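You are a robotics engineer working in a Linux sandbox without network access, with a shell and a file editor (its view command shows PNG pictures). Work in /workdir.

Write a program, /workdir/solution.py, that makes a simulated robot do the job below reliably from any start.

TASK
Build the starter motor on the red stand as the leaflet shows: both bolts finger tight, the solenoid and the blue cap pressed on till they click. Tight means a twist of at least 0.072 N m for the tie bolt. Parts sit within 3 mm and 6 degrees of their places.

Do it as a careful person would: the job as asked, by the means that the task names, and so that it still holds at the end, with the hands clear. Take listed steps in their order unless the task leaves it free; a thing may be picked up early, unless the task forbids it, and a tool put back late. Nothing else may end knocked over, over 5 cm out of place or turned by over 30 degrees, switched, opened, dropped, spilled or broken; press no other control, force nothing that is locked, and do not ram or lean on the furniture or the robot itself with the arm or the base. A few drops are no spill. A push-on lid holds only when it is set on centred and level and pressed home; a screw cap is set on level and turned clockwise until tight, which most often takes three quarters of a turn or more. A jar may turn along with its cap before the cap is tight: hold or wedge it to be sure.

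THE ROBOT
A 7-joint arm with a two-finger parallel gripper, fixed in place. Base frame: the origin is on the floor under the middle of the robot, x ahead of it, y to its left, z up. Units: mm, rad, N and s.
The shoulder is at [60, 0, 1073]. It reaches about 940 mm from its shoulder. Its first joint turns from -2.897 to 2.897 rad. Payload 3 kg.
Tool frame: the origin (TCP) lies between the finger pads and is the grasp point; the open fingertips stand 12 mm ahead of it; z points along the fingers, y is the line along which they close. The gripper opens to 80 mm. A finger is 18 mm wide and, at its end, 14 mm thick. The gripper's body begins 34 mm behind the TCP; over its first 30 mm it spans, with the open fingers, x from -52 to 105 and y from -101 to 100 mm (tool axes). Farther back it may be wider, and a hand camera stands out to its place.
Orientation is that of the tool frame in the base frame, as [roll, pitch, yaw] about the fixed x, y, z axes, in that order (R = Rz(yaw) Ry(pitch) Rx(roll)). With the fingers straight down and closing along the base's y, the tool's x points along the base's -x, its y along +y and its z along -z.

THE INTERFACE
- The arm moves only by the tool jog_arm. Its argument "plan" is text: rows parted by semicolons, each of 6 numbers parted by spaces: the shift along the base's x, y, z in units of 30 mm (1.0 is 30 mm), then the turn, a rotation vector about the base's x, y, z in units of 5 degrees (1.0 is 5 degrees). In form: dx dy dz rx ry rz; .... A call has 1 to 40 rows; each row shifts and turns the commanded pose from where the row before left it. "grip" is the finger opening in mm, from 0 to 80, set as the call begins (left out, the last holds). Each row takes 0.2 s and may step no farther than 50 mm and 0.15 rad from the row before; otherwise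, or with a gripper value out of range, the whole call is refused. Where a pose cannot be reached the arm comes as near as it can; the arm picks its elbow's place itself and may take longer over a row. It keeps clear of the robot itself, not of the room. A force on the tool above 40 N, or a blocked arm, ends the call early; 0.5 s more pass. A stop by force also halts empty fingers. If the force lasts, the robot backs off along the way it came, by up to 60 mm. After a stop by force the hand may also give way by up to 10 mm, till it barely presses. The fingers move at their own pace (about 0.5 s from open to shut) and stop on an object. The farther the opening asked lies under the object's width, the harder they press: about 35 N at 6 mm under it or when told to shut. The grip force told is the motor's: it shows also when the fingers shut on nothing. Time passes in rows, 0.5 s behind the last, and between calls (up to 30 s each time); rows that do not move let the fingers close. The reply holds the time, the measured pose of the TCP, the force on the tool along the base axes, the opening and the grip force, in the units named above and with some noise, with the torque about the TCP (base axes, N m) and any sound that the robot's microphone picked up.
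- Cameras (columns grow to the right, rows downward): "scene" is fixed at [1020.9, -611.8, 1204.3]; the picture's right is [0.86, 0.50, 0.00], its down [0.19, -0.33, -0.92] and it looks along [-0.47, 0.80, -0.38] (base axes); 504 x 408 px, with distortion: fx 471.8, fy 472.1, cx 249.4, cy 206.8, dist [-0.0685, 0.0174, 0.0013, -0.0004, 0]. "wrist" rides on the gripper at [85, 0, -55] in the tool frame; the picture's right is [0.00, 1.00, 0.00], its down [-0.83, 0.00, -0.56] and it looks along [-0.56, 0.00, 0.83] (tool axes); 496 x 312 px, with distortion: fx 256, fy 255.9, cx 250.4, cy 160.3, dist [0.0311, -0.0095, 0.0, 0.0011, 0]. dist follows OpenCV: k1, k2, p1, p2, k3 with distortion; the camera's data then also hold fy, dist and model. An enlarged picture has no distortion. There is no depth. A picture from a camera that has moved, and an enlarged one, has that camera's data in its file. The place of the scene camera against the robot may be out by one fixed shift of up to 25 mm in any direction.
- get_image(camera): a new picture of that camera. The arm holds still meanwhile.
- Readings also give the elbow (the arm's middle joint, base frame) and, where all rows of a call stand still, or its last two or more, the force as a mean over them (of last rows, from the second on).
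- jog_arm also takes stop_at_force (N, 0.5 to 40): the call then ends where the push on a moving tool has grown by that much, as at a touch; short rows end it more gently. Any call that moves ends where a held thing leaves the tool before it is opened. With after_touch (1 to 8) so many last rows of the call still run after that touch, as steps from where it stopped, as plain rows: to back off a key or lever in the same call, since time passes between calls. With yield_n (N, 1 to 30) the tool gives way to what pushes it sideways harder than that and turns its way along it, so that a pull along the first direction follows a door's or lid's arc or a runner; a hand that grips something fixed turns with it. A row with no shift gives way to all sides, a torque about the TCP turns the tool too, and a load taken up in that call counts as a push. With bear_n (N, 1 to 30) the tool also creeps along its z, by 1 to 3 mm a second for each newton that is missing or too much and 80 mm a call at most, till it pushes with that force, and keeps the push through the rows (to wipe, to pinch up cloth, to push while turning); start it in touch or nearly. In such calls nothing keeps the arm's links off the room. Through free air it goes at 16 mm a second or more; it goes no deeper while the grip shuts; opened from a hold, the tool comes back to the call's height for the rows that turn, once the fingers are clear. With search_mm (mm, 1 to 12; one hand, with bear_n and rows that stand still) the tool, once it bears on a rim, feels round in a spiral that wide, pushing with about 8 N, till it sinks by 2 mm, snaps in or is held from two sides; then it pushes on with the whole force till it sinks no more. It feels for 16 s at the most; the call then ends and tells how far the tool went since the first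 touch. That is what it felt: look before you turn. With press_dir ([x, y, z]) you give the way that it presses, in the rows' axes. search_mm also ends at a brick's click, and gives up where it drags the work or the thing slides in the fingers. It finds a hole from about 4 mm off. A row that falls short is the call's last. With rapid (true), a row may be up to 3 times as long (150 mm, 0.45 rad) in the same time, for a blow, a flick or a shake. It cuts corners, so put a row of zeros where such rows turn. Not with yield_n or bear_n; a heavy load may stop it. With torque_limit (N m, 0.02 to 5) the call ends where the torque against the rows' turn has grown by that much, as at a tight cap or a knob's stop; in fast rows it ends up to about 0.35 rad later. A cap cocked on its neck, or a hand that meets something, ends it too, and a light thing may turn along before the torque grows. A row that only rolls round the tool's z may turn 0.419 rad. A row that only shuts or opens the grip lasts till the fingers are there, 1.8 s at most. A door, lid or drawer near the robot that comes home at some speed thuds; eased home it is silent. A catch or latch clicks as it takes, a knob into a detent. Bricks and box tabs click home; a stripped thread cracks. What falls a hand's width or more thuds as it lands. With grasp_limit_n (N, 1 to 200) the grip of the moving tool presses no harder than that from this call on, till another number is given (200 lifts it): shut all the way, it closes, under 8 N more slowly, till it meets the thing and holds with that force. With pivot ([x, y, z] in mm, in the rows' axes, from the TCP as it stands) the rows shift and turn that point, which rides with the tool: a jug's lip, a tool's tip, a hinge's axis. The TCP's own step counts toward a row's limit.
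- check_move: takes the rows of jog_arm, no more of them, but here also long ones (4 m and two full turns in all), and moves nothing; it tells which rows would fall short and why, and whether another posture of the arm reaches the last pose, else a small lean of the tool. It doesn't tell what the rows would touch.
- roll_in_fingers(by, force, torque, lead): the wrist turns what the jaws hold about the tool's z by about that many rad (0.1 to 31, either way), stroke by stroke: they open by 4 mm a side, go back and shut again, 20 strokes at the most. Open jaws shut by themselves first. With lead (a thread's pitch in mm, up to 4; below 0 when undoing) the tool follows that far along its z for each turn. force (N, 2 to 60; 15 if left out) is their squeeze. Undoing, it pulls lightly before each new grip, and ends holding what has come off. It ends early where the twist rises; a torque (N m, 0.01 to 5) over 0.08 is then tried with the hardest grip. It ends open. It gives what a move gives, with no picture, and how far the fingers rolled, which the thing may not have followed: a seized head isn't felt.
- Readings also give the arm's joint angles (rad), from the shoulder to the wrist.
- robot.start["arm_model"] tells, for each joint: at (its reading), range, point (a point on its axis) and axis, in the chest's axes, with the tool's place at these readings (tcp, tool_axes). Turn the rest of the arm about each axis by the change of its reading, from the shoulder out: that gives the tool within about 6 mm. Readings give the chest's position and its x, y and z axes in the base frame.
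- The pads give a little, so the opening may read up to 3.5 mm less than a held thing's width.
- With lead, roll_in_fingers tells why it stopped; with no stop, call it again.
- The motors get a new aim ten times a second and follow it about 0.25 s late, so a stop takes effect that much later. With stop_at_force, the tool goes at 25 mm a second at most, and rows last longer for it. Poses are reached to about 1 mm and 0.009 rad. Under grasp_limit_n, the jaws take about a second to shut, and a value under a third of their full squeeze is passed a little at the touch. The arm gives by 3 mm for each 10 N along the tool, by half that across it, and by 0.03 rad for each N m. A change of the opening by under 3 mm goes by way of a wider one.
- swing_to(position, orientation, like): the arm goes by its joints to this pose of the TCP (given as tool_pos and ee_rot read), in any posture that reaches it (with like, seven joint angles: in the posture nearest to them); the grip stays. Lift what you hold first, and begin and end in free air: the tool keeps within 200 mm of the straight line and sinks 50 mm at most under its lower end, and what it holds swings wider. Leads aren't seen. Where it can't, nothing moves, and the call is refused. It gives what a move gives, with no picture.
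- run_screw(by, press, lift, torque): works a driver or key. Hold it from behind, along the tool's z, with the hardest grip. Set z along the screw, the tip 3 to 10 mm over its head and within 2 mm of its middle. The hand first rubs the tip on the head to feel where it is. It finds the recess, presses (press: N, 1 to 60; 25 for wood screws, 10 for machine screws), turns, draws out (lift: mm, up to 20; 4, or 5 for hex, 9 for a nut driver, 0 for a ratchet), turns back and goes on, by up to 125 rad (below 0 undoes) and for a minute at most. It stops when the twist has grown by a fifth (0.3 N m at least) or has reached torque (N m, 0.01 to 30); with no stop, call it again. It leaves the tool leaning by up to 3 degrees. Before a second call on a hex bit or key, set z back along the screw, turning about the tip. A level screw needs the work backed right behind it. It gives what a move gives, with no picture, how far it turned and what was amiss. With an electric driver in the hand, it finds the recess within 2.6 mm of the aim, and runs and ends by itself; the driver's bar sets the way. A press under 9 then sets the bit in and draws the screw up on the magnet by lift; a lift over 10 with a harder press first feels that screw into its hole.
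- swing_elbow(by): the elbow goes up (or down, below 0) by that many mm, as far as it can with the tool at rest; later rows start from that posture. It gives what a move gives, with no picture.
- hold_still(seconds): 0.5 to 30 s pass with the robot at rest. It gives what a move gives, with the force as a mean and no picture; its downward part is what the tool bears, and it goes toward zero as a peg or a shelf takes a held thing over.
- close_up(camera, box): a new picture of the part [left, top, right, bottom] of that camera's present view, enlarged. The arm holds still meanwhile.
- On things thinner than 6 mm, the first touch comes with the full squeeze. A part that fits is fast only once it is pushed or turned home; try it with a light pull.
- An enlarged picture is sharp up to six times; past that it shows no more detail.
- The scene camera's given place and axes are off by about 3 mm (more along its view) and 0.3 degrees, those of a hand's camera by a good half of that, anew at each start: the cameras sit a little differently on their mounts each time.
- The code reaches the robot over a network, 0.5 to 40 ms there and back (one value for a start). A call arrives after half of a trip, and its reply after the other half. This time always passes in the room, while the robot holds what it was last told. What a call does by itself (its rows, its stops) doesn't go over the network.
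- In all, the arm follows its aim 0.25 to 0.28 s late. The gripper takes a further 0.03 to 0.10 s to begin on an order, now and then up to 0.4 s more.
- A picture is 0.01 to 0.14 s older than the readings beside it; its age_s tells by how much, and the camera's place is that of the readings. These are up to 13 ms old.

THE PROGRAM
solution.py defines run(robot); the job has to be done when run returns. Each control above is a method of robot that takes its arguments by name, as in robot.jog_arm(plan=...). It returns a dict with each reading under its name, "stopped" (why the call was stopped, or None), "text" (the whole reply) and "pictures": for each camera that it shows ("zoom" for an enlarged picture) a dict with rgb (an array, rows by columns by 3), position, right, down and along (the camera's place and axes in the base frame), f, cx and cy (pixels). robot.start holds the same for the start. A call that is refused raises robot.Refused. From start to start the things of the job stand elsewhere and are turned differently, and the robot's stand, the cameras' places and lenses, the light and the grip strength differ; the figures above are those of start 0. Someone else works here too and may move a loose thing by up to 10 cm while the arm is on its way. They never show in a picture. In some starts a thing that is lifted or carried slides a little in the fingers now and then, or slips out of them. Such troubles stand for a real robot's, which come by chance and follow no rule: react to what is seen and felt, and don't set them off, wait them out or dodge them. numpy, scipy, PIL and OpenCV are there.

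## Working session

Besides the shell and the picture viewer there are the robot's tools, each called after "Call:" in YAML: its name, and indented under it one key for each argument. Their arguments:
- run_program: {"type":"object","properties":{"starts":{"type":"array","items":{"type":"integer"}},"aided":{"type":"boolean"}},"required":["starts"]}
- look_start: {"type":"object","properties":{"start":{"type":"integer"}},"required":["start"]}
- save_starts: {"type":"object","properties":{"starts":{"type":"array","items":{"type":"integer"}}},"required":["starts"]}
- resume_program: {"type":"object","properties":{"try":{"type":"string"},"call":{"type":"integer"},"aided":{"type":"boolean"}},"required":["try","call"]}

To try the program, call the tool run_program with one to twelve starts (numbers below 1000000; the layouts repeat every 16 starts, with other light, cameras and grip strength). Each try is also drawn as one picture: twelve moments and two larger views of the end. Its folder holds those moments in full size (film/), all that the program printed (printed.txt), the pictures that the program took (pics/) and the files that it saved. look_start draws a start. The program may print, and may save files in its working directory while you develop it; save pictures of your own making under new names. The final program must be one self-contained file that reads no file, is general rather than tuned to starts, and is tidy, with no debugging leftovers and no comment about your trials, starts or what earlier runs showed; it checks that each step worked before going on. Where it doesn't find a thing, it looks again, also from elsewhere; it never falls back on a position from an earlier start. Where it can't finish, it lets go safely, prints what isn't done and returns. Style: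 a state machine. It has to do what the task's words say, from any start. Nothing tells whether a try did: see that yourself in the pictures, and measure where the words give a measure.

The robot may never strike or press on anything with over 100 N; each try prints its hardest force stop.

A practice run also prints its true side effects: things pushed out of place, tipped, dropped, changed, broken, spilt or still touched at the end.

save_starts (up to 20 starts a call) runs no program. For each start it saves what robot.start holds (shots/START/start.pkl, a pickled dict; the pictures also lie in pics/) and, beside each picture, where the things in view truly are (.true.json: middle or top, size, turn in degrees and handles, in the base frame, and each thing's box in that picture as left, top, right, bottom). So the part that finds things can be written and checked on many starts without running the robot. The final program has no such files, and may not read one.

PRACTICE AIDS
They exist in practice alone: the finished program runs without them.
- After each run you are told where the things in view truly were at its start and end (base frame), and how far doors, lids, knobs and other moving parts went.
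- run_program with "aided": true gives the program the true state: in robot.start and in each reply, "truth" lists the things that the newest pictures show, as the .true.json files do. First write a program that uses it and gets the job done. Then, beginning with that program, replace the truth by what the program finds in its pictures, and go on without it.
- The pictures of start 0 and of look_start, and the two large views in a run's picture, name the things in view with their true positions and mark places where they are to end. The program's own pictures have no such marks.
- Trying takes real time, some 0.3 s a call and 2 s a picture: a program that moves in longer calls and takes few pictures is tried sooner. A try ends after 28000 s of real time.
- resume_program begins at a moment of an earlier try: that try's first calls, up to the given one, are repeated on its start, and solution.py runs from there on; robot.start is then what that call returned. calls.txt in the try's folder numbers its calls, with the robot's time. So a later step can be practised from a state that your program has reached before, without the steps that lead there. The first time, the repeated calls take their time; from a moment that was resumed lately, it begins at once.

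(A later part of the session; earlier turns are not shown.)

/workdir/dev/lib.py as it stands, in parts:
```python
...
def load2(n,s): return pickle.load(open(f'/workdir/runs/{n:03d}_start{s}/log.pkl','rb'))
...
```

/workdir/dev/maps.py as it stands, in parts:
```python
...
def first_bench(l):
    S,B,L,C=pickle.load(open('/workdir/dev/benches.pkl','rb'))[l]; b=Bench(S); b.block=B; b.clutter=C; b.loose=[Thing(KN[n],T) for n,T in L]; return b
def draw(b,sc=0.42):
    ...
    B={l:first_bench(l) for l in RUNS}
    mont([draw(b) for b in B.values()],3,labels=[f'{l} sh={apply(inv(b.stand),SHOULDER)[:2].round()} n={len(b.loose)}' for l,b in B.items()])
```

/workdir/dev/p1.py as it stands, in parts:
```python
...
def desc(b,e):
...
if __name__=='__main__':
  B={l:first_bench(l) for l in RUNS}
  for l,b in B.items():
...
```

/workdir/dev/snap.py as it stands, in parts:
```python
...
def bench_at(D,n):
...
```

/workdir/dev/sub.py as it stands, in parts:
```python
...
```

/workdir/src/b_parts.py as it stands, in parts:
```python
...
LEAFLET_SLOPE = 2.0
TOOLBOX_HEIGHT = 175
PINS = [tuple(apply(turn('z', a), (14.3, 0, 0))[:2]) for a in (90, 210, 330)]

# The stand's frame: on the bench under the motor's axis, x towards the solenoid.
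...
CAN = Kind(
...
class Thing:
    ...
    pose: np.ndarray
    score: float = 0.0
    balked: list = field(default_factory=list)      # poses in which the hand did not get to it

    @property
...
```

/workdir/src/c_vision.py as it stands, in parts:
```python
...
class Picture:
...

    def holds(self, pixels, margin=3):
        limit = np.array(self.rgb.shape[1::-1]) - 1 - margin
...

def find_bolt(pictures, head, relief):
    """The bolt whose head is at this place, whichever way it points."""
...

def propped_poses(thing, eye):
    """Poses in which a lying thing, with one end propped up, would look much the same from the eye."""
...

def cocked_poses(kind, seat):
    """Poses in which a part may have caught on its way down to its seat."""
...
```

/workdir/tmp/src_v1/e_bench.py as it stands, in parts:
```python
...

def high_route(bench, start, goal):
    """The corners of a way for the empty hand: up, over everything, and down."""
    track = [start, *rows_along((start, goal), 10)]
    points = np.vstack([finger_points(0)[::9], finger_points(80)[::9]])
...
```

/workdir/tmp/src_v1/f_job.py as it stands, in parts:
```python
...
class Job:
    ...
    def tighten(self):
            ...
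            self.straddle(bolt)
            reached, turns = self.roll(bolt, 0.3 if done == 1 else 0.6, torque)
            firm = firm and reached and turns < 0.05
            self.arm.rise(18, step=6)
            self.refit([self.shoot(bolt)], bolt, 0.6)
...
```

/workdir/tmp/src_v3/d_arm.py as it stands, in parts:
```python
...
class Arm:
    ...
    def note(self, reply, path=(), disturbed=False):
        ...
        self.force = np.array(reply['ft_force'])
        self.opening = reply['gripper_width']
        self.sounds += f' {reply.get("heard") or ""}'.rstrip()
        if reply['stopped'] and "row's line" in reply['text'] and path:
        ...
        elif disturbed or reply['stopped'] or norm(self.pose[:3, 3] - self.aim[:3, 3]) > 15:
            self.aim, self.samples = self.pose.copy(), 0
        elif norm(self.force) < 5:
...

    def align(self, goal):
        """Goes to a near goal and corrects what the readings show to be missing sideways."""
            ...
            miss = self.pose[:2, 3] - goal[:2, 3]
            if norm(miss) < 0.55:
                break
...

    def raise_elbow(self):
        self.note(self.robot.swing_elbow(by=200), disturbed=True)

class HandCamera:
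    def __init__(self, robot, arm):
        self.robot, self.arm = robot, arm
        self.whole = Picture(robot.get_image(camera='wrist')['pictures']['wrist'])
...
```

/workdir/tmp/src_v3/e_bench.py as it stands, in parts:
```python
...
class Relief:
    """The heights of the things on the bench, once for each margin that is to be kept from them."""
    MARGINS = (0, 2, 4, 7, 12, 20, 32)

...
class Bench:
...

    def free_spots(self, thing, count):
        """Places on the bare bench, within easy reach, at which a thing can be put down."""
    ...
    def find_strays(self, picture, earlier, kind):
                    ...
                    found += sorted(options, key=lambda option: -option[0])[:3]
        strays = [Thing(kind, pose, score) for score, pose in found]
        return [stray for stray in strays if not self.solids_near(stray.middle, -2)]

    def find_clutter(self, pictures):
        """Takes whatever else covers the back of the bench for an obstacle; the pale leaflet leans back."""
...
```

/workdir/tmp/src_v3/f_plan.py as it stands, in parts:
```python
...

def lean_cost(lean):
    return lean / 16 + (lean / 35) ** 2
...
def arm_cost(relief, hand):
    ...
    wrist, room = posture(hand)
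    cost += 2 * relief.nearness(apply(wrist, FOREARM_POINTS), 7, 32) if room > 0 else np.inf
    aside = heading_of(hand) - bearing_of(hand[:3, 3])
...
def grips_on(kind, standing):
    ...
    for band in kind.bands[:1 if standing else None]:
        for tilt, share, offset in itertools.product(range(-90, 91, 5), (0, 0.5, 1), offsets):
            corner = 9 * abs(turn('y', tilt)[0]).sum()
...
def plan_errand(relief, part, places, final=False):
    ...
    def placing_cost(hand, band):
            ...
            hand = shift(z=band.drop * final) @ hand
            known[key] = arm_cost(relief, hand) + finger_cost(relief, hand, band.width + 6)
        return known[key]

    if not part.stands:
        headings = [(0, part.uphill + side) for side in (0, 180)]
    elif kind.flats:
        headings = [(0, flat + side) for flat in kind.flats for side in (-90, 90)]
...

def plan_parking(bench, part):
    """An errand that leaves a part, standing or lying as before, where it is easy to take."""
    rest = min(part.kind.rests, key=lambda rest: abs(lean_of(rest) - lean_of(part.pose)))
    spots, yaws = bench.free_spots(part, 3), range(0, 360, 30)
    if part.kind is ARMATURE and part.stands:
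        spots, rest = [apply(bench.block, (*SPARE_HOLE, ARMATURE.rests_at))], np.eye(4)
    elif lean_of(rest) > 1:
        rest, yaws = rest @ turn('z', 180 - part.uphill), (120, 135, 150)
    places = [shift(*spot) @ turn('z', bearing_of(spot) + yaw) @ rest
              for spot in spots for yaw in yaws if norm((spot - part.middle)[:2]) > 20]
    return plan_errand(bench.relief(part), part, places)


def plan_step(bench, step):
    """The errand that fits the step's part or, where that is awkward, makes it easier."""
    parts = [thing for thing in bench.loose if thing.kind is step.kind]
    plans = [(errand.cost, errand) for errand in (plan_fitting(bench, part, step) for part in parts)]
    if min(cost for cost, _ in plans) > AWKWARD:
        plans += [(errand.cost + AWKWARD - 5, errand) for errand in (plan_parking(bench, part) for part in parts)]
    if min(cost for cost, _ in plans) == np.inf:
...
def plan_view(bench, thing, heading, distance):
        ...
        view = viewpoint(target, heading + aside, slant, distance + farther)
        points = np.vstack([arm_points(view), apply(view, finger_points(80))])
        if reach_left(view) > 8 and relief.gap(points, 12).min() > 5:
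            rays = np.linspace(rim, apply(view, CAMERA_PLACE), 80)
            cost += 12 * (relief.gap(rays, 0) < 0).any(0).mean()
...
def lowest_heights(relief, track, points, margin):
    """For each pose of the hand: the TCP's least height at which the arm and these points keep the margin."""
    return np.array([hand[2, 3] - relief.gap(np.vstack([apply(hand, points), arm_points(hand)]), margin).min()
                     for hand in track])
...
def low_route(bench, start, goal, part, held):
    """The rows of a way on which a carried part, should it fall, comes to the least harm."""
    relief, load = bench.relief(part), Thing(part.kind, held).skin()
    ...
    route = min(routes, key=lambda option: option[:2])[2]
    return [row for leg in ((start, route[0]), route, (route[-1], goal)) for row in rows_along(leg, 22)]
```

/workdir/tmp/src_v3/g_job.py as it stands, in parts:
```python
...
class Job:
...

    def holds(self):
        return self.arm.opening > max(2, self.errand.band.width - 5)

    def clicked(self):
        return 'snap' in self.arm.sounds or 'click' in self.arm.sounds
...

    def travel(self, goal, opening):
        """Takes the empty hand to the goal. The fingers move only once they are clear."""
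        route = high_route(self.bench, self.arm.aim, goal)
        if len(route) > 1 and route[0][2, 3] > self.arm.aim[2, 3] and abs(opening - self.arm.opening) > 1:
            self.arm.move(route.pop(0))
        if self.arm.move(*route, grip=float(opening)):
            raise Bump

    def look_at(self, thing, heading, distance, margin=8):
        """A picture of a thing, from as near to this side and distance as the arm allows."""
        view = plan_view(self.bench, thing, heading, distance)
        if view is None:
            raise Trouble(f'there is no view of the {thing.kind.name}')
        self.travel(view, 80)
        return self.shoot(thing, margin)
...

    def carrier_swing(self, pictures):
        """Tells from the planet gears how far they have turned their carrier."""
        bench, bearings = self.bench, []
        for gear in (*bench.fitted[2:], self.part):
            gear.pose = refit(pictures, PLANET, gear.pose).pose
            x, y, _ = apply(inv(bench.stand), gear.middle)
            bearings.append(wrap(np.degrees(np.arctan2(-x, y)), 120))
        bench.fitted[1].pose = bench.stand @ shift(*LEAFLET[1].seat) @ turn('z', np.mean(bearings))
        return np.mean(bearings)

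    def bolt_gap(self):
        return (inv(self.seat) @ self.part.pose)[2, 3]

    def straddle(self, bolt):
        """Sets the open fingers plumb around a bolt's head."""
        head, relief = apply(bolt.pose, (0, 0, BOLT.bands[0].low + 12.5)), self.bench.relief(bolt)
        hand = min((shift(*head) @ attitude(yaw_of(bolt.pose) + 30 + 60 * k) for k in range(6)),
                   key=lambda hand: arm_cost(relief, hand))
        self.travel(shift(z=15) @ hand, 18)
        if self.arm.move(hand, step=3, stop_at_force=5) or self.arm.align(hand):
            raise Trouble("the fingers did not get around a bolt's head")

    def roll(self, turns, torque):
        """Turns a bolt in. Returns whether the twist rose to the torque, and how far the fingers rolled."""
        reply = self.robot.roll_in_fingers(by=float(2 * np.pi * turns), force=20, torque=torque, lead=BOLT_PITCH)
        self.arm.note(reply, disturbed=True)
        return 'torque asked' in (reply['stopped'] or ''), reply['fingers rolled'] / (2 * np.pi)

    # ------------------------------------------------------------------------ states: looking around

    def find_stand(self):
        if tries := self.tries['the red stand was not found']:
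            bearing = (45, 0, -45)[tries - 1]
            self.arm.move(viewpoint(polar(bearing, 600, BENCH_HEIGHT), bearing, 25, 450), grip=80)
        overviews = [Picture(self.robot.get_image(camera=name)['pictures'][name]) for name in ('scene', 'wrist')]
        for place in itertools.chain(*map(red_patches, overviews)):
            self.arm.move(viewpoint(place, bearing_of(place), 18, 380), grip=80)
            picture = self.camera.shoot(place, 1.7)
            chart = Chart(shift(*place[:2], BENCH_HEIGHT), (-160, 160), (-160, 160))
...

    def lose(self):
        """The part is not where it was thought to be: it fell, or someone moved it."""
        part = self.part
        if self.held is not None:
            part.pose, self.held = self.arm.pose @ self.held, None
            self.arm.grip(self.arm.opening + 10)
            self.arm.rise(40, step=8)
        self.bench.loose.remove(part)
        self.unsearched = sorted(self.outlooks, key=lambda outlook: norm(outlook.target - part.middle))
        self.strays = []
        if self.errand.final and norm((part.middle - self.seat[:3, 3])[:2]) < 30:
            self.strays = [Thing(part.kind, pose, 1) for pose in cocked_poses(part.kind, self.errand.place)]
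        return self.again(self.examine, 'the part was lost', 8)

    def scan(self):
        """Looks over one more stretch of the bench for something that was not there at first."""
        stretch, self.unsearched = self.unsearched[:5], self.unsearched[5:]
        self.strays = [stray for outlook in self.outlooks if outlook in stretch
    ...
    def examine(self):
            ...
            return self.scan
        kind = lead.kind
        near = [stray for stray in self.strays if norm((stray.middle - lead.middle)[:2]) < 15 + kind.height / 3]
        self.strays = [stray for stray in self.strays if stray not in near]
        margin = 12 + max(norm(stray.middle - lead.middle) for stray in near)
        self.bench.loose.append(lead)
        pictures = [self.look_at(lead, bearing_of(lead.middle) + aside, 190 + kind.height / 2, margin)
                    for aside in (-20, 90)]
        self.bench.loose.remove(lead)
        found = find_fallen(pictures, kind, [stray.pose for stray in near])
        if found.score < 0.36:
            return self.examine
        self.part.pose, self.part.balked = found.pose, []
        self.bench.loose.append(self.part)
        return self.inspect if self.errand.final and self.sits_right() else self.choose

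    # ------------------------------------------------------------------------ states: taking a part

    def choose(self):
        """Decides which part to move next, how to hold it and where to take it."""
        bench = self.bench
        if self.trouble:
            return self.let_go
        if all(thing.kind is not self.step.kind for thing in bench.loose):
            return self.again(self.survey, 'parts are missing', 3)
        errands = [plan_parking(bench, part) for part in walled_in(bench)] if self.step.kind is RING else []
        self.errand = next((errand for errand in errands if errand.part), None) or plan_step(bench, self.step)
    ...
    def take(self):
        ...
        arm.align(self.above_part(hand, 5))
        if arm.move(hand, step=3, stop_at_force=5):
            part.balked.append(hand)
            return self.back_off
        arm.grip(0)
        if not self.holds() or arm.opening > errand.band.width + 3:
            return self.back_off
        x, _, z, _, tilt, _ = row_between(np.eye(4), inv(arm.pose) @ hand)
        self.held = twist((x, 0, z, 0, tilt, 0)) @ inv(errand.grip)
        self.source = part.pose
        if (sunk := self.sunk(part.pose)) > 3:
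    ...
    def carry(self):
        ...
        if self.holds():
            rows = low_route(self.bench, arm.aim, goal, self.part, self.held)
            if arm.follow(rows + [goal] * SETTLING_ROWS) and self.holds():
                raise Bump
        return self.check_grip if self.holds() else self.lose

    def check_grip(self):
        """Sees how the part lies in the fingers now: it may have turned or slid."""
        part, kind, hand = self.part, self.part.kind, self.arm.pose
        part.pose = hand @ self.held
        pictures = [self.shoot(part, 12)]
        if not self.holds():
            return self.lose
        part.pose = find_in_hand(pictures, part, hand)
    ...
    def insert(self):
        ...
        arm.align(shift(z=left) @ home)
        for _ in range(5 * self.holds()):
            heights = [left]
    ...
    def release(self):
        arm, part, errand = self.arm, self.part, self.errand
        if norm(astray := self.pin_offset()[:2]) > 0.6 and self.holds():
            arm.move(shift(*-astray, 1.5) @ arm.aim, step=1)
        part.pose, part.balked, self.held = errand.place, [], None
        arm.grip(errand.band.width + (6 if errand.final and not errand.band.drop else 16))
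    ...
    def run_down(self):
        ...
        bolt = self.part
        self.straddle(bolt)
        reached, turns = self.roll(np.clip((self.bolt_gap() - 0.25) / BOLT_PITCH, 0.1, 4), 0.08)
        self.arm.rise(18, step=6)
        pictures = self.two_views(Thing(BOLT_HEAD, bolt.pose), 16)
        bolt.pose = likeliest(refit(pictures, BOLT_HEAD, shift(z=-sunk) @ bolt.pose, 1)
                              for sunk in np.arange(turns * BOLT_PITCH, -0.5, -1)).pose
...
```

```bash
cd /workdir/dev; cat > q.py <<'E'
from maps import *
from v import pics
for s in (58,59,60,54):
    D,PP=pics(27,s); car=None
    ns=sorted({p['n'] for p in D['pics'] if p['state']=='inspect' and p['fits'][0][0]=='planet gear'})
    for n in ns:
        idx=[i for i,p in enumerate(D['pics']) if p['n']==n and p['state']=='inspect']; P=[PP[i] for i in idx]
        b,e,_=bench_at(D,n-1); G=[T for _,T in D['pics'][idx[0]]['fits'][1:]]
        if not G: continue
        for t,T in zip(b.fitted[2:]+[e.part],G): t.pose=T
        c=b.fitted[1]
        for p in P: p.screens+=b.solids_near(c.middle,130,c.pose)
        t=time.time(); f=refit(P,CARRIER,b.stand@shift(0,0,44)); o=inv(b.stand)@f.pose
        pins=apply(f.pose,[(*p,54) for p in PINS])
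        sw=np.mean([wrap(np.degrees(np.arctan2(-x,y)),120) for x,y,_ in apply(inv(b.stand),[T[:3,3] for T in G])-o[:3,3]])
        print(s,n,round(f.score,2),o[:3,3],round(yaw_of(o),1),round(sw,1),[round(float(min(norm((pins-T[:3,3])[:,:2],axis=1))),2) for T in G],round(time.time()-t,1))
E
python3 q.py
```

```text
58 140 0.67 [-0.18 -0.89 44.12] 0.5 0.4 [0.17] 0.5
58 161 0.65 [ 0.24 -0.12 44.02] -1.1 -0.4 [0.3, 0.18] 0.5
58 182 0.63 [ 0.19 -0.52 43.98] 4.1 3.5 [0.32, 0.41, 0.27] 0.5
58 205 0.64 [-0.2  -0.15 43.9 ] 4.1 4.3 [0.63, 0.21, 0.39] 0.5
58 228 0.61 [ 0.01 -0.8  44.06] 2.2 1.1 [0.38, 0.36, 0.4] 0.5
59 146 0.67 [ 0.64  0.4  43.99] -0.5 -1.9 [0.45] 0.5
59 166 0.6 [-0.08 -0.12 44.  ] -7.6 -6.8 [0.3, 0.22] 0.5
59 191 0.59 [ 0.03  0.62 44.21] -6.2 -4.6 [0.6, 0.4, 0.97] 0.5
59 213 0.57 [ 0.6   0.11 44.21] -5.6 -3.8 [0.35, 0.25, 0.97] 0.5
59 235 0.61 [ 0.1   0.68 44.15] -3.3 -1.9 [0.12, 0.53, 0.92] 0.5
60 145 0.67 [-0.74 -0.73 43.96] 0.1 -0.6 [0.26] 0.5
60 188 0.58 [-0.28 -0.31 43.79] 3.9 2.6 [0.34, 0.32] 0.6
60 209 0.6 [-0.43  0.39 44.02] 5.9 6.1 [0.37, 0.26, 0.26] 0.6
60 232 0.64 [-0.41 -0.57 44.04] 6.0 5.5 [0.23, 0.38, 0.37] 0.5
60 258 0.62 [-0.1  -0.87 43.91] -2.3 0.3 [0.91, 0.51, 0.56] 0.5
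54 132 0.66 [ 0.16  0.7  44.08] 0.0 -0.9 [0.36] 0.4
54 155 0.61 [ 0.02  0.42 43.77] 0.3 -0.6 [0.11, 0.39] 0.5
54 174 0.65 [-0.21 -0.03 44.03] -0.1 -1.7 [0.32, 0.53, 0.4] 0.5
```

```bash
cd /workdir/dev; sed -n '100,103p' ../runs/027_start54/calls.txt | cut -c1-300; cat > q.py <<'E'
from maps import *
# error of each move against the aim, by how many samples since the last reset
for kind in ('elbow','touch'):
  R={}
  for s in (49,54,55,58,59):
    D=load2(27,s); L={}
    import re
    for l in open(f'/workdir/runs/027_start{s}/log.txt'):
        m=re.match(r'\s+#(\d+) (\w+)',l)
        if m: L[int(m[1])]=l
    k=None; prev=None
    for n,st,stop,a0,p,a1,_,_ in D['errs']:
        l=L.get(n,'')
        if 'swing_elbow' in l:
            k=0 if kind=='elbow' else None; c=np.zeros(3); R.setdefault('jump',[]).append((p-a0)[:3,3]); last=(p-a0)[:3,3]; continue
        if stop: k=0 if kind=='touch' and 'TOUCH' in l else None; c=np.zeros(3); last=(p-a1)[:3,3]; continue
        if k is not None and k<1:
            k+=1; R.setdefault(k,[]).append(np.r_[(p-a0)[:3,3]+c,last]); c+=(a1-a0)[:3,3]
  for k,v in R.items():
      v=np.array(v); print(kind,k,len(v),v.mean(0),v.std(0),[round(np.corrcoef(v[:,i],v[:,i+3])[0,1],2) for i in range(3)] if v.shape[1]>3 else '')
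E
python3 q.py
```

```text
100 179.7 s close_up
101 181.6 s jog_arm
102 184.8 s jog_arm
103 185.9 s jog_arm
elbow jump 89 [-0.07 -0.18 -0.14] [0.83 0.74 1.12] 
elbow 1 89 [-0.03  0.07 -0.07 -0.07 -0.18 -0.14] [0.67 0.58 0.62 0.83 0.74 1.12] [np.float64(-0.44), np.float64(-0.48), np.float64(-0.31)]
touch jump 89 [-0.07 -0.18 -0.14] [0.83 0.74 1.12] 
touch 1 83 [-0.   -0.14  0.23  0.05 -0.03 -0.  ] [0.74 0.64 2.35 0.45 0.44 0.03] [np.float64(0.47), np.float64(0.54), np.float64(0.02)]
```

```bash
cd /workdir/dev; cat > q2.py <<'E'
from sub import sub
A,B,C,D,E,F,G=[f'src/{n}.py' for n in 'a_geometry b_parts c_vision d_arm e_bench f_plan g_job'.split()]
def between(f,a,b,new):
    f='/workdir/'+f; s=open(f).read(); i=s.index(a); j=s.index(b,i) if b else len(s); open(f,'w').write(s[:i]+new+s[j:])
# ---- arm
sub(D,"        self.opening = reply['gripper_width']\n","        self.opening, self.joints = reply['gripper_width'], np.degrees(reply['joint angles'])\n")
sub(D,"self.aim, self.samples = self.pose.copy(), 0","self.aim, self.samples = self.pose.copy(), int(norm(self.force) < 3)")
sub(D,"def align(self, goal):","def align(self, goal, within=0.55):")
sub(D,"if norm(miss) < 0.55:","if norm(miss) < within:")
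between(D,"    def raise_elbow","\n\nclass HandCamera",'''    def roll_to(self, angle):
        """Rolls the hand till the last joint is at this angle."""
        way = angle - self.joints[6]
        self.follow([self.aim @ turn('z', part) for part in np.linspace(0, way, 2 + int(abs(way) / 8))])

    def raise_elbow(self):
        """Brings the elbow back over the arm, if it has strayed to one side."""
        side = unit(np.cross(posture(self.pose)[0][:3, 3] - SHOULDER, (0, 0, 1)))
        if abs((self.reply['elbow'] - SHOULDER) @ side) > 40:
            self.note(self.robot.swing_elbow(by=200), disturbed=True)

    def straighten(self):
        """Takes the twist out of the upper arm. The hand has to be well clear of everything."""
        plain = np.radians([bearing_of(self.pose[:3, 3]), 0, 0, 130, 0, 50, 0])
        self.note(self.robot.swing_to(position=self.reply['tool_pos'], orientation=self.reply['ee_rot'],
                                      like=plain.tolist()), disturbed=True)
''')
# ---- bench
sub(E,"MARGINS = (0, 2, 4, 7, 12, 20, 32)","MARGINS = (0, 2, 4, 7, 12, 20, 32, 50)")
sub(E,"        strays = [Thing(kind, pose, score) for score, pose in found]\n","        strays = [Thing(kind, pose, score, eye=picture.eye) for score, pose in found]\n")
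sub(B,"    score: float = 0.0\n","    score: float = 0.0\n    eye: np.ndarray = None                          # from where it was seen, if from one place only\n")
sub(E,'''    def free_spots(''','''    def is_tight_for(self, hand):
        """Whether the arm, at this pose of the hand, is near things whose place or its own is in doubt."""
        return (Relief(self.chart, self.clutter, []).gap(arm_points(hand), 32).min() < 0
                or self.relief().gap(apply(posture(hand)[0], FOREARM_POINTS), 50).min() < 30)

    def set_down(self, thing):
        """Puts a thing that seems to float a little, or to have sunk in, on the floor under it."""
        lowest = min(thing.skin(), key=lambda point: point[2])
        miss = min((floor - lowest[2] for floor in self.floors_at(lowest)), key=abs)
        if abs(miss) < 4 and lean_of(thing.pose) < 100:
            thing.pose = shift(z=miss) @ thing.pose

    def free_spots(''')
# ---- plan
sub(F,"FOREARM_POINTS), 7, 32) if","FOREARM_POINTS), 7, 50) if")
sub(F,"itertools.product(range(-90, 91, 5), (0, 0.5, 1), offsets)","itertools.product(range(-150, 151, 5), (0, 0.5, 1), offsets)")
sub(F,"known[key] = arm_cost(relief, hand) + finger_cost(relief, hand, band.width + 6)","known[key] = arm_cost(relief, hand) + finger_cost(relief, hand, band.width + 6) + final * (band.drop / 7) ** 2")
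between(F,"def plan_parking","def plan_step",'''def plan_parking(bench, part):
    """An errand that leaves a part where it is easy to take: standing if it stands, or else lying."""
    rest = min(part.kind.rests, key=lambda rest: abs(lean_of(rest) - 80 * (lean_of(part.pose) > 40)))
    spots, yaws = bench.free_spots(part, 3), range(0, 360, 30)
    if part.kind is ARMATURE and part.stands:
        spots, rest = [apply(bench.block, (*SPARE_HOLE, ARMATURE.rests_at))], np.eye(4)
    elif lean_of(rest) < 1 and lean_of(part.pose) > 120:
        rest = turn('y', 70)    # from its rim it will tip onto its foot
        rest[2, 3] = -Thing(part.kind, rest).skin()[:, 2].min()
    rests = [rest]
    if lean_of(rest) > 1:
        spins = range(0, 360, 45) if lean_of(part.pose) > 172 else (part.uphill,)
        rests, yaws = [rest @ turn('z', 180 - spin) for spin in spins], (90, 120, 135, 150, -90, -135)
    places = [shift(*spot) @ turn('z', bearing_of(spot) + yaw) @ rest
              for spot, yaw, rest in itertools.product(spots, yaws, rests) if norm((spot - part.middle)[:2]) > 20]
    return plan_errand(bench.relief(part), part, places)


''')
sub(F,'''    if not part.stands:
        headings = [(0, part.uphill + side) for side in (0, 180)]
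''','''    if lean_of(part.pose) > 172:
        headings = [(0, heading) for heading in range(45, 405, 90 if kind is BRUSHES else 45)]
    elif not part.stands:
        headings = [(0, part.uphill + side) for side in (0, 180)]
''')
sub(F,'''        points = np.vstack([arm_points(view), apply(view, finger_points(80))])
        if reach_left(view) > 8 and relief.gap(points, 12).min() > 5:
''','''        if reach_left(view) > 8 and headroom(relief, view, finger_points(80), 12) > 5:
''')
sub(F,'''def lean_cost(''','''def headroom(relief, hand, points, margin):
    """How far the hand could sink before the arm, or these points in its frame, come too near to a thing."""
    return min(relief.gap(apply(hand, np.vstack([points, HAND_POINTS])), margin).min(),
               relief.gap(apply(posture(hand)[0], FOREARM_POINTS), 50).min() + 30)


def lean_cost(''')
between(F,"    return np.array([hand[2, 3] - relief.gap(","\n\ndef high_route","    return np.array([hand[2, 3] - headroom(relief, hand, points, margin) for hand in track])\n")
sub(F,"for leg in ((start, route[0]), route, (route[-1], goal)) for","for leg in ((start, route[0]), route) for")
sub(F,'"""The rows of a way on which a carried part, should it fall, comes to the least harm."""','"""The rows of a way to above the goal on which a carried part, should it fall, comes to least harm."""')
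# ---- job
between(G,"    def holds","    def clicked",'''    def holds(self):
        return self.arm.opening > 1.5

''')
between(G,"    def travel","    def look_at",'''    def travel(self, goal, opening):
        """Takes the empty hand to the goal. The fingers move only once they are clear."""
        arm, route, gently = self.arm, high_route(self.bench, self.arm.aim, goal), {}
        if len(route) > 1 and route[0][2, 3] > arm.aim[2, 3] and abs(opening - arm.opening) > 1:
            arm.move(route.pop(0))
        if len(route) > 1 and norm((route[-2] - goal)[:2]) < 0.01 and self.bench.is_tight_for(goal):
            if arm.move(*route[:-1], grip=float(opening)):
                raise Bump
            arm.raise_elbow()
            route, gently = [goal], {'step': 5, 'stop_at_force': 8}
        if arm.move(*route, grip=float(opening), **gently):
            raise Bump

''')
between(G,"    def carrier_swing","    def bolt_gap",'''    def carrier_swing(self, pictures):
        """Sees where the planet gears have pushed their carrier. Returns how far they have turned it."""
        bench, (carrier, *gears) = self.bench, self.bench.fitted[1:]
        for thing in (carrier, *gears):
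            for picture in pictures:
                picture.screens[1:] = bench.solids_near(thing.middle, 130, thing.pose)
            thing.pose = refit(pictures, thing.kind, thing.pose).pose
        x, y, _ = bench.stand[:3, :3].T @ np.transpose([gear.middle - carrier.middle for gear in (*gears, self.part)])
        swing = wrap(np.degrees(np.arctan2(-x, y)), 120).mean()
        if len(gears) == 2:
            carrier.pose[:3, :3] = (bench.stand @ turn('z', swing))[:3, :3]
        return swing

''')
between(G,"    def straddle","    # ------------------------------------------------------------------------ states: looking",'''    def straddle(self, bolt):
        """Sets the open fingers plumb around a bolt's head."""
        head, relief = apply(bolt.pose, (0, 0, BOLT.bands[0].low + 12.5)), self.bench.relief(bolt)
        hands = sorted((shift(*head) @ attitude(yaw_of(bolt.pose) + 30 + 60 * k) for k in range(6)),
                       key=lambda hand: arm_cost(relief, hand) + min(finger_cost(relief, shift(z=4) @ hand, 18), 30))
        for higher, hand in enumerate(hands[:3]):
            self.travel(shift(z=15) @ hand, 18)
            self.arm.move(shift(z=higher) @ hand, step=3, stop_at_force=5)
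            short = self.arm.aim[2, 3] - hand[2, 3]
            if short < 2.5 and not self.arm.align(shift(z=short + bool(self.arm.reply['stopped'])) @ hand):
                return
            self.arm.rise(15, step=6)
        raise Trouble("the fingers did not get around a bolt's head")

    def roll(self, bolt, turns, torque):
        """Turns a bolt in. Returns whether the twist rose to the torque, and how far the fingers rolled."""
        self.straddle(bolt)
        angle = self.arm.joints[6]
        reply = self.robot.roll_in_fingers(by=float(2 * np.pi * turns), force=20, torque=torque, lead=BOLT_PITCH)
        self.arm.note(reply, disturbed=True)
        self.arm.rise(18, step=6)
        self.arm.roll_to(angle)
        return 'torque asked' in (reply['stopped'] or ''), reply['fingers rolled'] / (2 * np.pi)

''')
sub(G,'''        self.straddle(bolt)
        reached, turns = self.roll(np.clip((self.bolt_gap() - 0.25) / BOLT_PITCH, 0.1, 4), 0.08)
        self.arm.rise(18, step=6)
''','''        reached, turns = self.roll(bolt, np.clip((self.bolt_gap() - 0.25) / BOLT_PITCH, 0.1, 4), 0.08)
''')
sub(G,'''            self.straddle(bolt)
            reached, turns = self.roll(0.3 if done == 1 else 0.6, torque)
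            firm = firm and reached and turns < 0.05
            self.arm.rise(18, step=6)
''','''            reached, turns = self.roll(bolt, 0.3 if done == 1 else 0.6, torque)
            firm = firm and reached and turns < 0.05
''')
between(G,"    def lose(self)","    def scan",'''    def lose(self):
        """The part is not where it was thought to be: it fell, or someone moved it."""
        part, errand, poses = self.part, self.errand, []
        if self.held is not None:
            part.pose, self.held = self.arm.pose @ self.held, None
            self.arm.grip(self.arm.opening + 10)
            self.arm.rise(40, step=8)
            if norm((part.pose - self.source)[:2, 3]) < 10:
                poses = [self.source]
        if errand.final and norm((part.middle - self.seat[:3, 3])[:2]) < 30:
            poses += cocked_poses(part.kind, errand.place)
        self.bench.loose.remove(part)
        self.unsearched = sorted(self.outlooks, key=lambda outlook: norm(outlook.target - part.middle))
        self.strays = [Thing(part.kind, pose, 1) for pose in poses]
        return self.again(self.examine, 'the part was lost', 8)

''')
between(G,"        self.bench.loose.append(lead)\n","    # ------------------------------------------------------------------------ states: taking",'''        bench.loose.append(lead)
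        pictures = [self.look_at(lead, bearing_of(lead.middle) + aside, 190 + kind.height / 4, margin)
                    for aside in (-30, 70, 170)[:2 + (kind is BOLT)]]
        bench.loose.remove(lead)
        found = bench.find_bolt(pictures) if kind is BOLT else find_fallen(pictures, kind, [s.pose for s in near])
        if found.score < 0.4 and kind is not BOLT and lead.eye is not None:
            poses = [pose for stray in sorted(near, key=lambda s: -s.score)[:4] for pose in propped_poses(stray)]
            found = likeliest([found, find_fallen(pictures, kind, poses)])
        if found.score < 0.27:
            return self.examine
        self.part.pose, self.part.balked = found.pose, []
        bench.loose.append(self.part)
        if self.errand.final and self.sits_right():
            return self.inspect
        bench.set_down(self.part)
        return self.choose

''')
sub(G,"        kind = lead.kind\n","        bench, kind = self.bench, lead.kind\n")
between(C,"def propped_poses","def cocked_poses",'''def propped_poses(thing):
    """Poses in which a thing, with one side propped up, would look much the same from where it was seen."""
    kind = thing.kind
    if abs(thing.pose[2, 2]) > 0.99:
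        lows = circle(kind.radius, thing.skin()[:, 2].min())[::2] + (*thing.middle[:2], 0)
        angles = (12, 25, 40)
    else:
        lows, angles = apply(thing.pose, [(0, 0, 0), (0, 0, kind.height)]), range(7, 65, 7)
    for low, angle in itertools.product(lows, np.radians(angles)):
        yield twist(np.r_[low, angle * unit(np.cross(thing.middle - low, thing.eye - low))]) @ shift(*-low) @ thing.pose


''')
sub(C,"def find_bolt(pictures, head, relief):","def bolt_at(pictures, head, relief):")
sub(E,"    def find_clutter(",'''    def find_bolt(self, pictures):
        """The likeliest bolt in the pictures that is not known yet."""
        for picture in pictures:
            picture.wipe_known_edges()
        heads = [head for head in brass_spots(pictures, self.hue) if not self.solids_near(head, 1)]
        return likeliest([Thing(BOLT, self.stand), *(bolt_at(pictures, head, self.relief()) for head in heads[:6])])

    def find_clutter(''')
sub(G,'''        errands = [plan_parking(bench, part) for part in walled_in''','''        if abs(self.arm.joints[2]) > 75:
            bearing = bearing_of(bench.stand[:3, 3])
            self.travel(shift(*polar(bearing, 480, bench.height + 340)) @ attitude(bearing), 80)
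            self.arm.straighten()
        errands = [plan_parking(bench, part) for part in walled_in''')
between(G,"        if arm.move(hand, step=3, stop_at_force=5):\n            part.balked","        x, _, z, _, tilt",'''        if arm.move(hand, step=3, stop_at_force=5):
            if arm.pose[2, 3] > hand[2, 3] + 2:
                part.balked.append(hand)
                return self.back_off
            arm.rise(0.5)
        arm.grip(0)
        if not (self.holds() and -5 < arm.opening - errand.band.width < 3):
            return self.back_off
''')
sub(G,'''            rows = low_route(self.bench, arm.aim, goal, self.part, self.held)
            if arm.follow(rows + [goal] * SETTLING_ROWS) and self.holds():
                raise Bump
        return self.check_grip if self.holds() else self.lose
''','''            rows = low_route(self.bench, arm.aim, goal, self.part, self.held)
            if not arm.follow(rows):
                arm.raise_elbow()
                arm.move(goal, step=10)
            if arm.reply['stopped'] and self.holds():
                raise Bump
        return self.check_grip if self.holds() else self.lose
''')
between(G,"        for _ in range(5 * self.holds()):","        if not self.holds():\n            return self.release if",'''        for _ in range(6 * self.holds()):
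            heights = [left]
            while heights[-1] > (1.5 if final and self.part.kind is CAN or self.errand.band.drop * final else -5):
                heights.append(heights[-1] - (3 if 6 < heights[-1] < left - 8 else 1))
            touched = arm.follow([shift(z=height - left) @ arm.aim for height in heights[1:]], stop_at_force=8)
            before = left = arm.pose[2, 3] - home[2, 3]
            if left < 2 or not (touched and final and self.holds()):
                break
            arm.rise(-3.5, step=1.2)    # the chamfers may guide it in
            if arm.pose[2, 3] - home[2, 3] > max(before - 1, 2):
                arm.rise(3, step=3)
                arm.follow([arm.aim] * 4, bear_n=10, search_mm=3, press_dir=[0, 0, -1])
            left = arm.pose[2, 3] - home[2, 3]
            if left < 2 or before - left < 0.7 or norm((arm.pose - home)[:2, 3]) > 3:
                break
''')
sub(G,'''        if norm(astray := self.pin_offset()[:2]) > 0.6 and self.holds():
            arm.move(shift(*-astray, 1.5) @ arm.aim, step=1)
''','''        if self.pin_offset().any() and self.holds():    # the gear draws its pin to the proper place
            arm.align(at_height(errand.place @ inv(self.held), arm.pose[2, 3] + 1.5), within=0.35)
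''')
E
python3 q2.py; grep -n "self.clutter = np.where" -B4 ../src/e_bench.py; cat p4.py mkb.py
```

```text
211-        mask[:100 - self.Y_RANGE[0]] = 0
212-        mask = cv2.morphologyEx(mask, cv2.MORPH_OPEN, np.ones((11, 11)))
213-        depth = cv2.morphologyEx(np.maximum.accumulate(mask), cv2.MORPH_CLOSE, np.ones((1, 61))).cumsum(0)
214-        upright = np.convolve((mask * (depth < 20) * (covered - 3 * pale)).sum(0), np.ones(41), 'same') > 0
215:        self.clutter = np.where(upright, TOOLBOX_HEIGHT * (depth > 0), np.minimum(LEAFLET_SLOPE * depth, 255)).astype(np.uint8)
from p1 import *
import cProfile,pstats
def go():
  for l in map(int,sys.argv[1:]):
    b=first_bench(l); t0=time.time(); O=list(outlooks_over(b,0)); print('layout',l,len(O),min(reach_left(o.hand) for o in O)); hand=O[-1].hand
    for st in LEAFLET:
        if st.kind is RING: print('walled',[t.kind.name for t in walled_in(b)])
        if not any(t.kind is st.kind for t in b.loose): b.fitted.append(b.fitted[-1]); continue
        e=plan_step(b,st); t=e.part; h=t.pose@e.grip@e.skew
        v=plan_view(b,t,heading_of(h),170); H=high_route(b,hand,v)
        goal=shift(z=st.kind.entry+8)@e.place@e.grip
        R=low_route(b,h,goal,t,inv(e.grip))
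        t.pose=e.place; hand=plan_view(b,t,heading_of(goal)+50,140)
        print(st.kind.name,desc(b,e),e.final,'view z',round(v[2,3]-740),'dh',round(heading_of(v)-heading_of(h)),'reach',round(min(map(reach_left,R))),[round((p@inv(e.grip))[2,3]-740) for p in R[::3]],max(norm(rotation_between(*q)) for q in itertools.pairwise(R)).round(2))
        b.loose.remove(t); b.fitted.append(t)
    print(time.time()-t0)
cProfile.run('go()','/tmp/prof'); pstats.Stats('/tmp/prof').sort_stats('cumtime').print_stats('src',10)
from sv import *
out={}
for l in RUNS:
    D=load2(*RUNS[l]); c=([c for c,s in D['snaps'].items() if s['state'] in('choose','locate')] or [max(D['snaps'])])[0]; d=D['snaps'][c]
    b=Bench(d['stand']); b.block=d['bench']['block']; b.loose=snap._dec(d['bench']['loose'],{})
    P,s=survey_pics(*RUNS[l]); 
    b.wood=np.median(Picture(filepics(*RUNS[l],0,20,None)[1][1]).tones.reshape(-1,3),0)
    for p in P: p.screens+=b.fixtures()
    b.find_clutter(P); out[l]=(b.stand,b.block,[(t.kind.name,t.pose) for t in b.loose],b.clutter)
pickle.dump(out,open('benches.pkl','wb'))
```

```bash
cd /workdir/dev; cat >> sub.py <<'E'
A,B,C,D,E,F,G=[f'src/{n}.py' for n in 'a_geometry b_parts c_vision d_arm e_bench f_plan g_job'.split()]
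def between(f,a,b,new):
    f='/workdir/'+f; s=open(f).read(); i=s.index(a); j=s.index(b,i) if b else len(s); open(f,'w').write(s[:i]+new+s[j:])
E
python3 - <<'E'
from sub import *
sub(E,"        self.clutter = np.where(upright, TOOLBOX_HEIGHT * (depth > 0), np.minimum(LEAFLET_SLOPE * depth, 255)).astype(np.uint8)",
'''        toolbox = TOOLBOX_HEIGHT * ndimage.maximum_filter(upright * (depth > 0), 2 * TOOLBOX_LATCHES + 1)
        self.clutter = np.maximum(toolbox, np.minimum(LEAFLET_SLOPE * depth, 255) * ~upright).astype(np.uint8)''')
sub(B,"TOOLBOX_HEIGHT = 175\n","TOOLBOX_HEIGHT = 175\nTOOLBOX_LATCHES = 14    # they stand out this far\n")
E
ls -d ../runs/02[56]_*; cat p1.py; cat > mkb2.py <<'E'
from maps import *
out=pickle.load(open('benches.pkl','rb')); done=set()
for run,s in [(27,s) for s in (48,49,51,53,54,55,56,58,59,60,61,62)]+[(26,15),(26,34)]:
    D=load2(run,s); c=[c for c,x in D['snaps'].items() if x['state'] in('choose','locate')][0]
    b,_,_=bench_at(D,c); P=outlook_pics(D)
    for p in P: p.screens+=b.fixtures()
    b.find_clutter(P); out[s%16]=(b.stand,b.block,[(t.kind.name,t.pose) for t in b.loose],b.clutter); done.add(s%16)
for l in set(out)-done:
    C=out[l][3]; up=cv2.morphologyEx((C==175).astype(np.uint8),cv2.MORPH_OPEN,np.ones((3,3))); out[l]=(*out[l][:3],np.maximum(C,175*ndimage.maximum_filter(up,29)))
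pickle.dump(out,open('benches2.pkl','wb'))
E
python3 mkb2.py; sed -i 's/dev\/benches.pkl/dev\/benches2.pkl/; s/for l in RUNS}/for l in range(16)}/; s/mont(\[draw(b) for b in B.values()\],3/mont([draw(b,0.32) for b in B.values()],4/' maps.py; python3 maps.py
```

```text
../runs/025_start4
../runs/026_start14
../runs/026_start15
../runs/026_start34
from lib import *
class Grasp:
    def __init__(s,**k): pass
import lib; lib.Grasp=Grasp
import snap; snap.Grasp=Grasp
from maps import *
def seats(b,st):
    return [b.stand@shift(*st.seat)@shift(z=st.proud)@turn('z',y) for y in range(0,360,st.kind.period if st.kind.keyed else 15)]
def desc(b,e):
    if e.part is None: return 'NONE'
    h=e.part.pose@e.grip
    return f"c={e.cost:.0f} tilt={np.degrees(np.arcsin(-e.grip[2,0])):.0f} hd={heading_of(h)-bearing_of(h[:3,3]):.0f} roll={lean_of(e.skew):.0f} aside={e.skew[1,3]:.0f} z={e.grip[2,3]:.0f} op={e.opening-e.band.width:.0f}"
if __name__=='__main__':
  B={l:first_bench(l) for l in RUNS}
  for l,b in B.items():
    t0=time.time()
    for st in LEAFLET:
        parts=[t for t in b.loose if t.kind is st.kind]
        if not parts: continue
        E=[plan_errand(b.relief(t),t,seats(b,st),True) for t in parts]
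        i=int(np.argmin([e.cost for e in E])); e,t=E[i],parts[i]
        if e.cost>25:
            e2=plan_errand(b.relief(t),t,[s@turn('z',y) for s in b.free_spots(t,2) for y in range(0,360,30)])
            print(l,st.kind.name,apply(inv(b.stand),t.pose[:3,3])[:2].round(),'r',norm(t.pose[:2,3]-SHOULDER[:2]).round(),desc(b,e),'| via',desc(b,e2))
        b.loose.remove(t); t.pose=b.stand@shift(*st.seat); b.fitted.append(t)
    print(l,'t',round(time.time()-t0,1))
```

View /workdir/tmp/m.png

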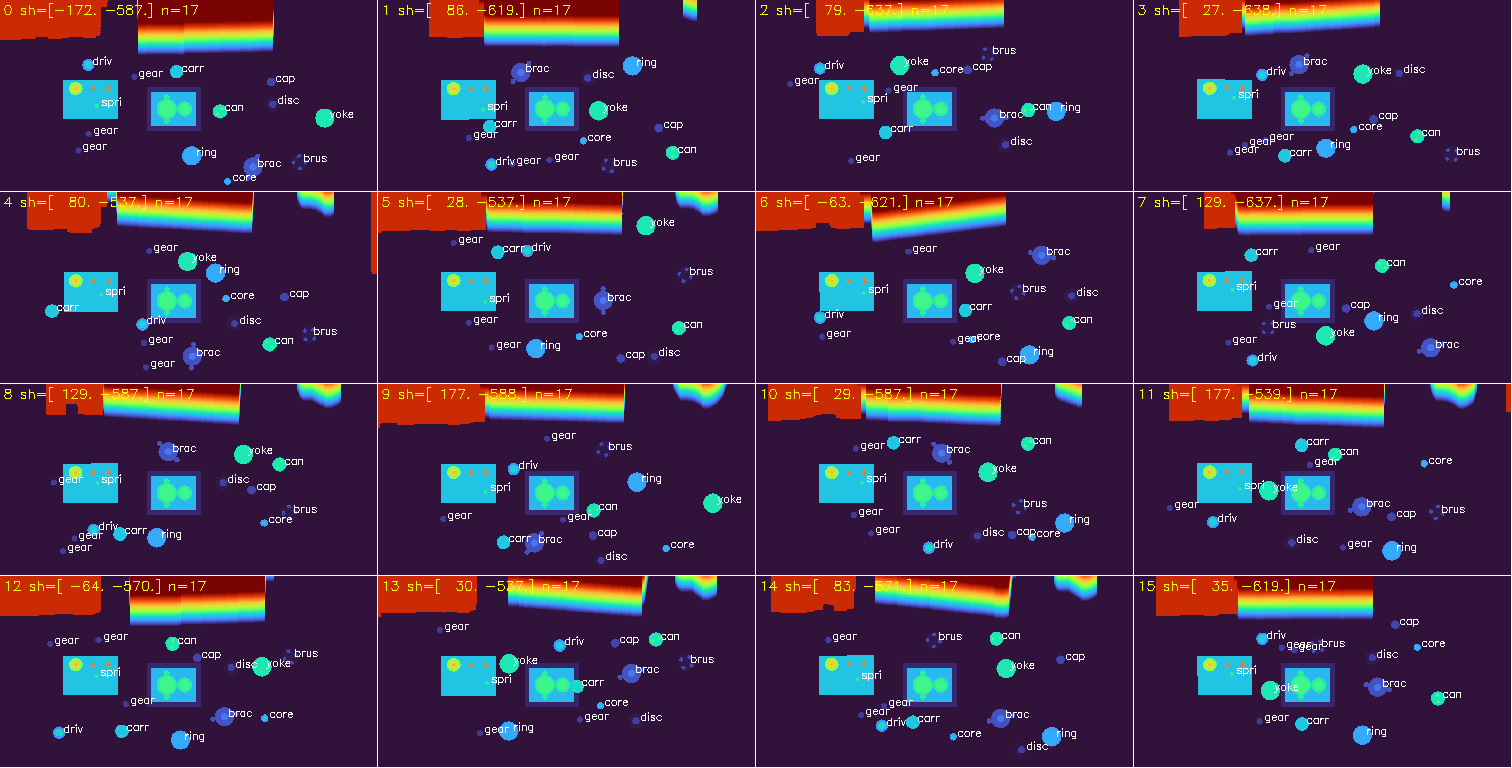

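```bash
cd /workdir/dev; python3 -c "
from sub import *
sub(E,'np.ones((1, 61))','np.ones((1, 121))')"; python3 mkb2.py; cat > p5.py <<'E'
from p1 import *
for l in map(int,sys.argv[1:]):
    b=first_bench(l); t0=time.time()
    for st in LEAFLET:
        if st.kind is RING:
            for t in list(walled_in(b)):
                e=plan_parking(b,t); print(l,'walled',t.kind.name,desc(b,e))
                if e.part: t.pose=e.place
        for _ in range(3):
            e=plan_step(b,st); t=e.part
            if e.cost>24 or not e.final: print(l,st.kind.name,t and (t.kind.name,apply(inv(b.stand),t.pose[:3,3])[:2].round()),desc(b,e),e.final)
            if not t: t=next(t for t in b.loose if t.kind is st.kind); break
            t.pose=e.place
            if e.final: break
        t.pose=b.stand@shift(*st.seat); b.loose.remove(t); b.fitted.append(t)
    print(l,'t',round(time.time()-t0))
E
(python3 p5.py 0 1 2 3 4 5 6 7 > ../tmp/o1 2>&1 & python3 p5.py 8 9 10 11 12 13 14 15 > ../tmp/o2 2>&1; wait); cat ../tmp/o1 ../tmp/o2
```

```text
0 t 10
1 t 10
2 pinion drive ('pinion drive', array([-322.,  126.])) c=37 tilt=25 hd=-13 roll=6 aside=0 z=67 op=14 True
2 planet gear ('planet gear', array([-415.,   79.])) c=34 tilt=-30 hd=190 roll=0 aside=0 z=20 op=14 True
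2 solenoid core ('solenoid core', array([ 38., 113.])) c=25 tilt=35 hd=102 roll=0 aside=0 z=47 op=14 True
2 t 16
3 t 11
4 t 12
5 planet gear None NONE False
5 t 17
6 t 10
7 t 10
8 planet gear ('planet gear', array([-354.,   33.])) c=25 tilt=-5 hd=52 roll=0 aside=24 z=15 op=62 True
8 t 11
9 planet gear ('planet gear', array([ 57., -83.])) c=25 tilt=-30 hd=157 roll=0 aside=0 z=20 op=6 True
9 t 11
10 planet gear ('planet gear', array([-210.,  139.])) c=35 tilt=-0 hd=132 roll=6 aside=0 z=17 op=14 True
10 t 13
11 planet gear ('planet gear', array([28., 88.])) c=28 tilt=10 hd=137 roll=6 aside=0 z=18 op=14 True
11 t 12
12 planet gear ('planet gear', array([-214.,  141.])) c=40 tilt=-0 hd=153 roll=0 aside=24 z=17 op=62 True
12 walled solenoid can c=2 tilt=-0 hd=37 roll=0 aside=0 z=49 op=14
12 t 16
13 planet gear ('planet gear', array([-329.,  172.])) c=28 tilt=10 hd=-42 roll=0 aside=0 z=15 op=14 True
13 t 11
14 planet gear ('planet gear', array([-296.,  141.])) c=68 tilt=5 hd=-38 roll=6 aside=24 z=21 op=62 True
14 t 18
15 walled brush ring c=12 tilt=-0 hd=148 roll=0 aside=0 z=18 op=14
15 t 10
```

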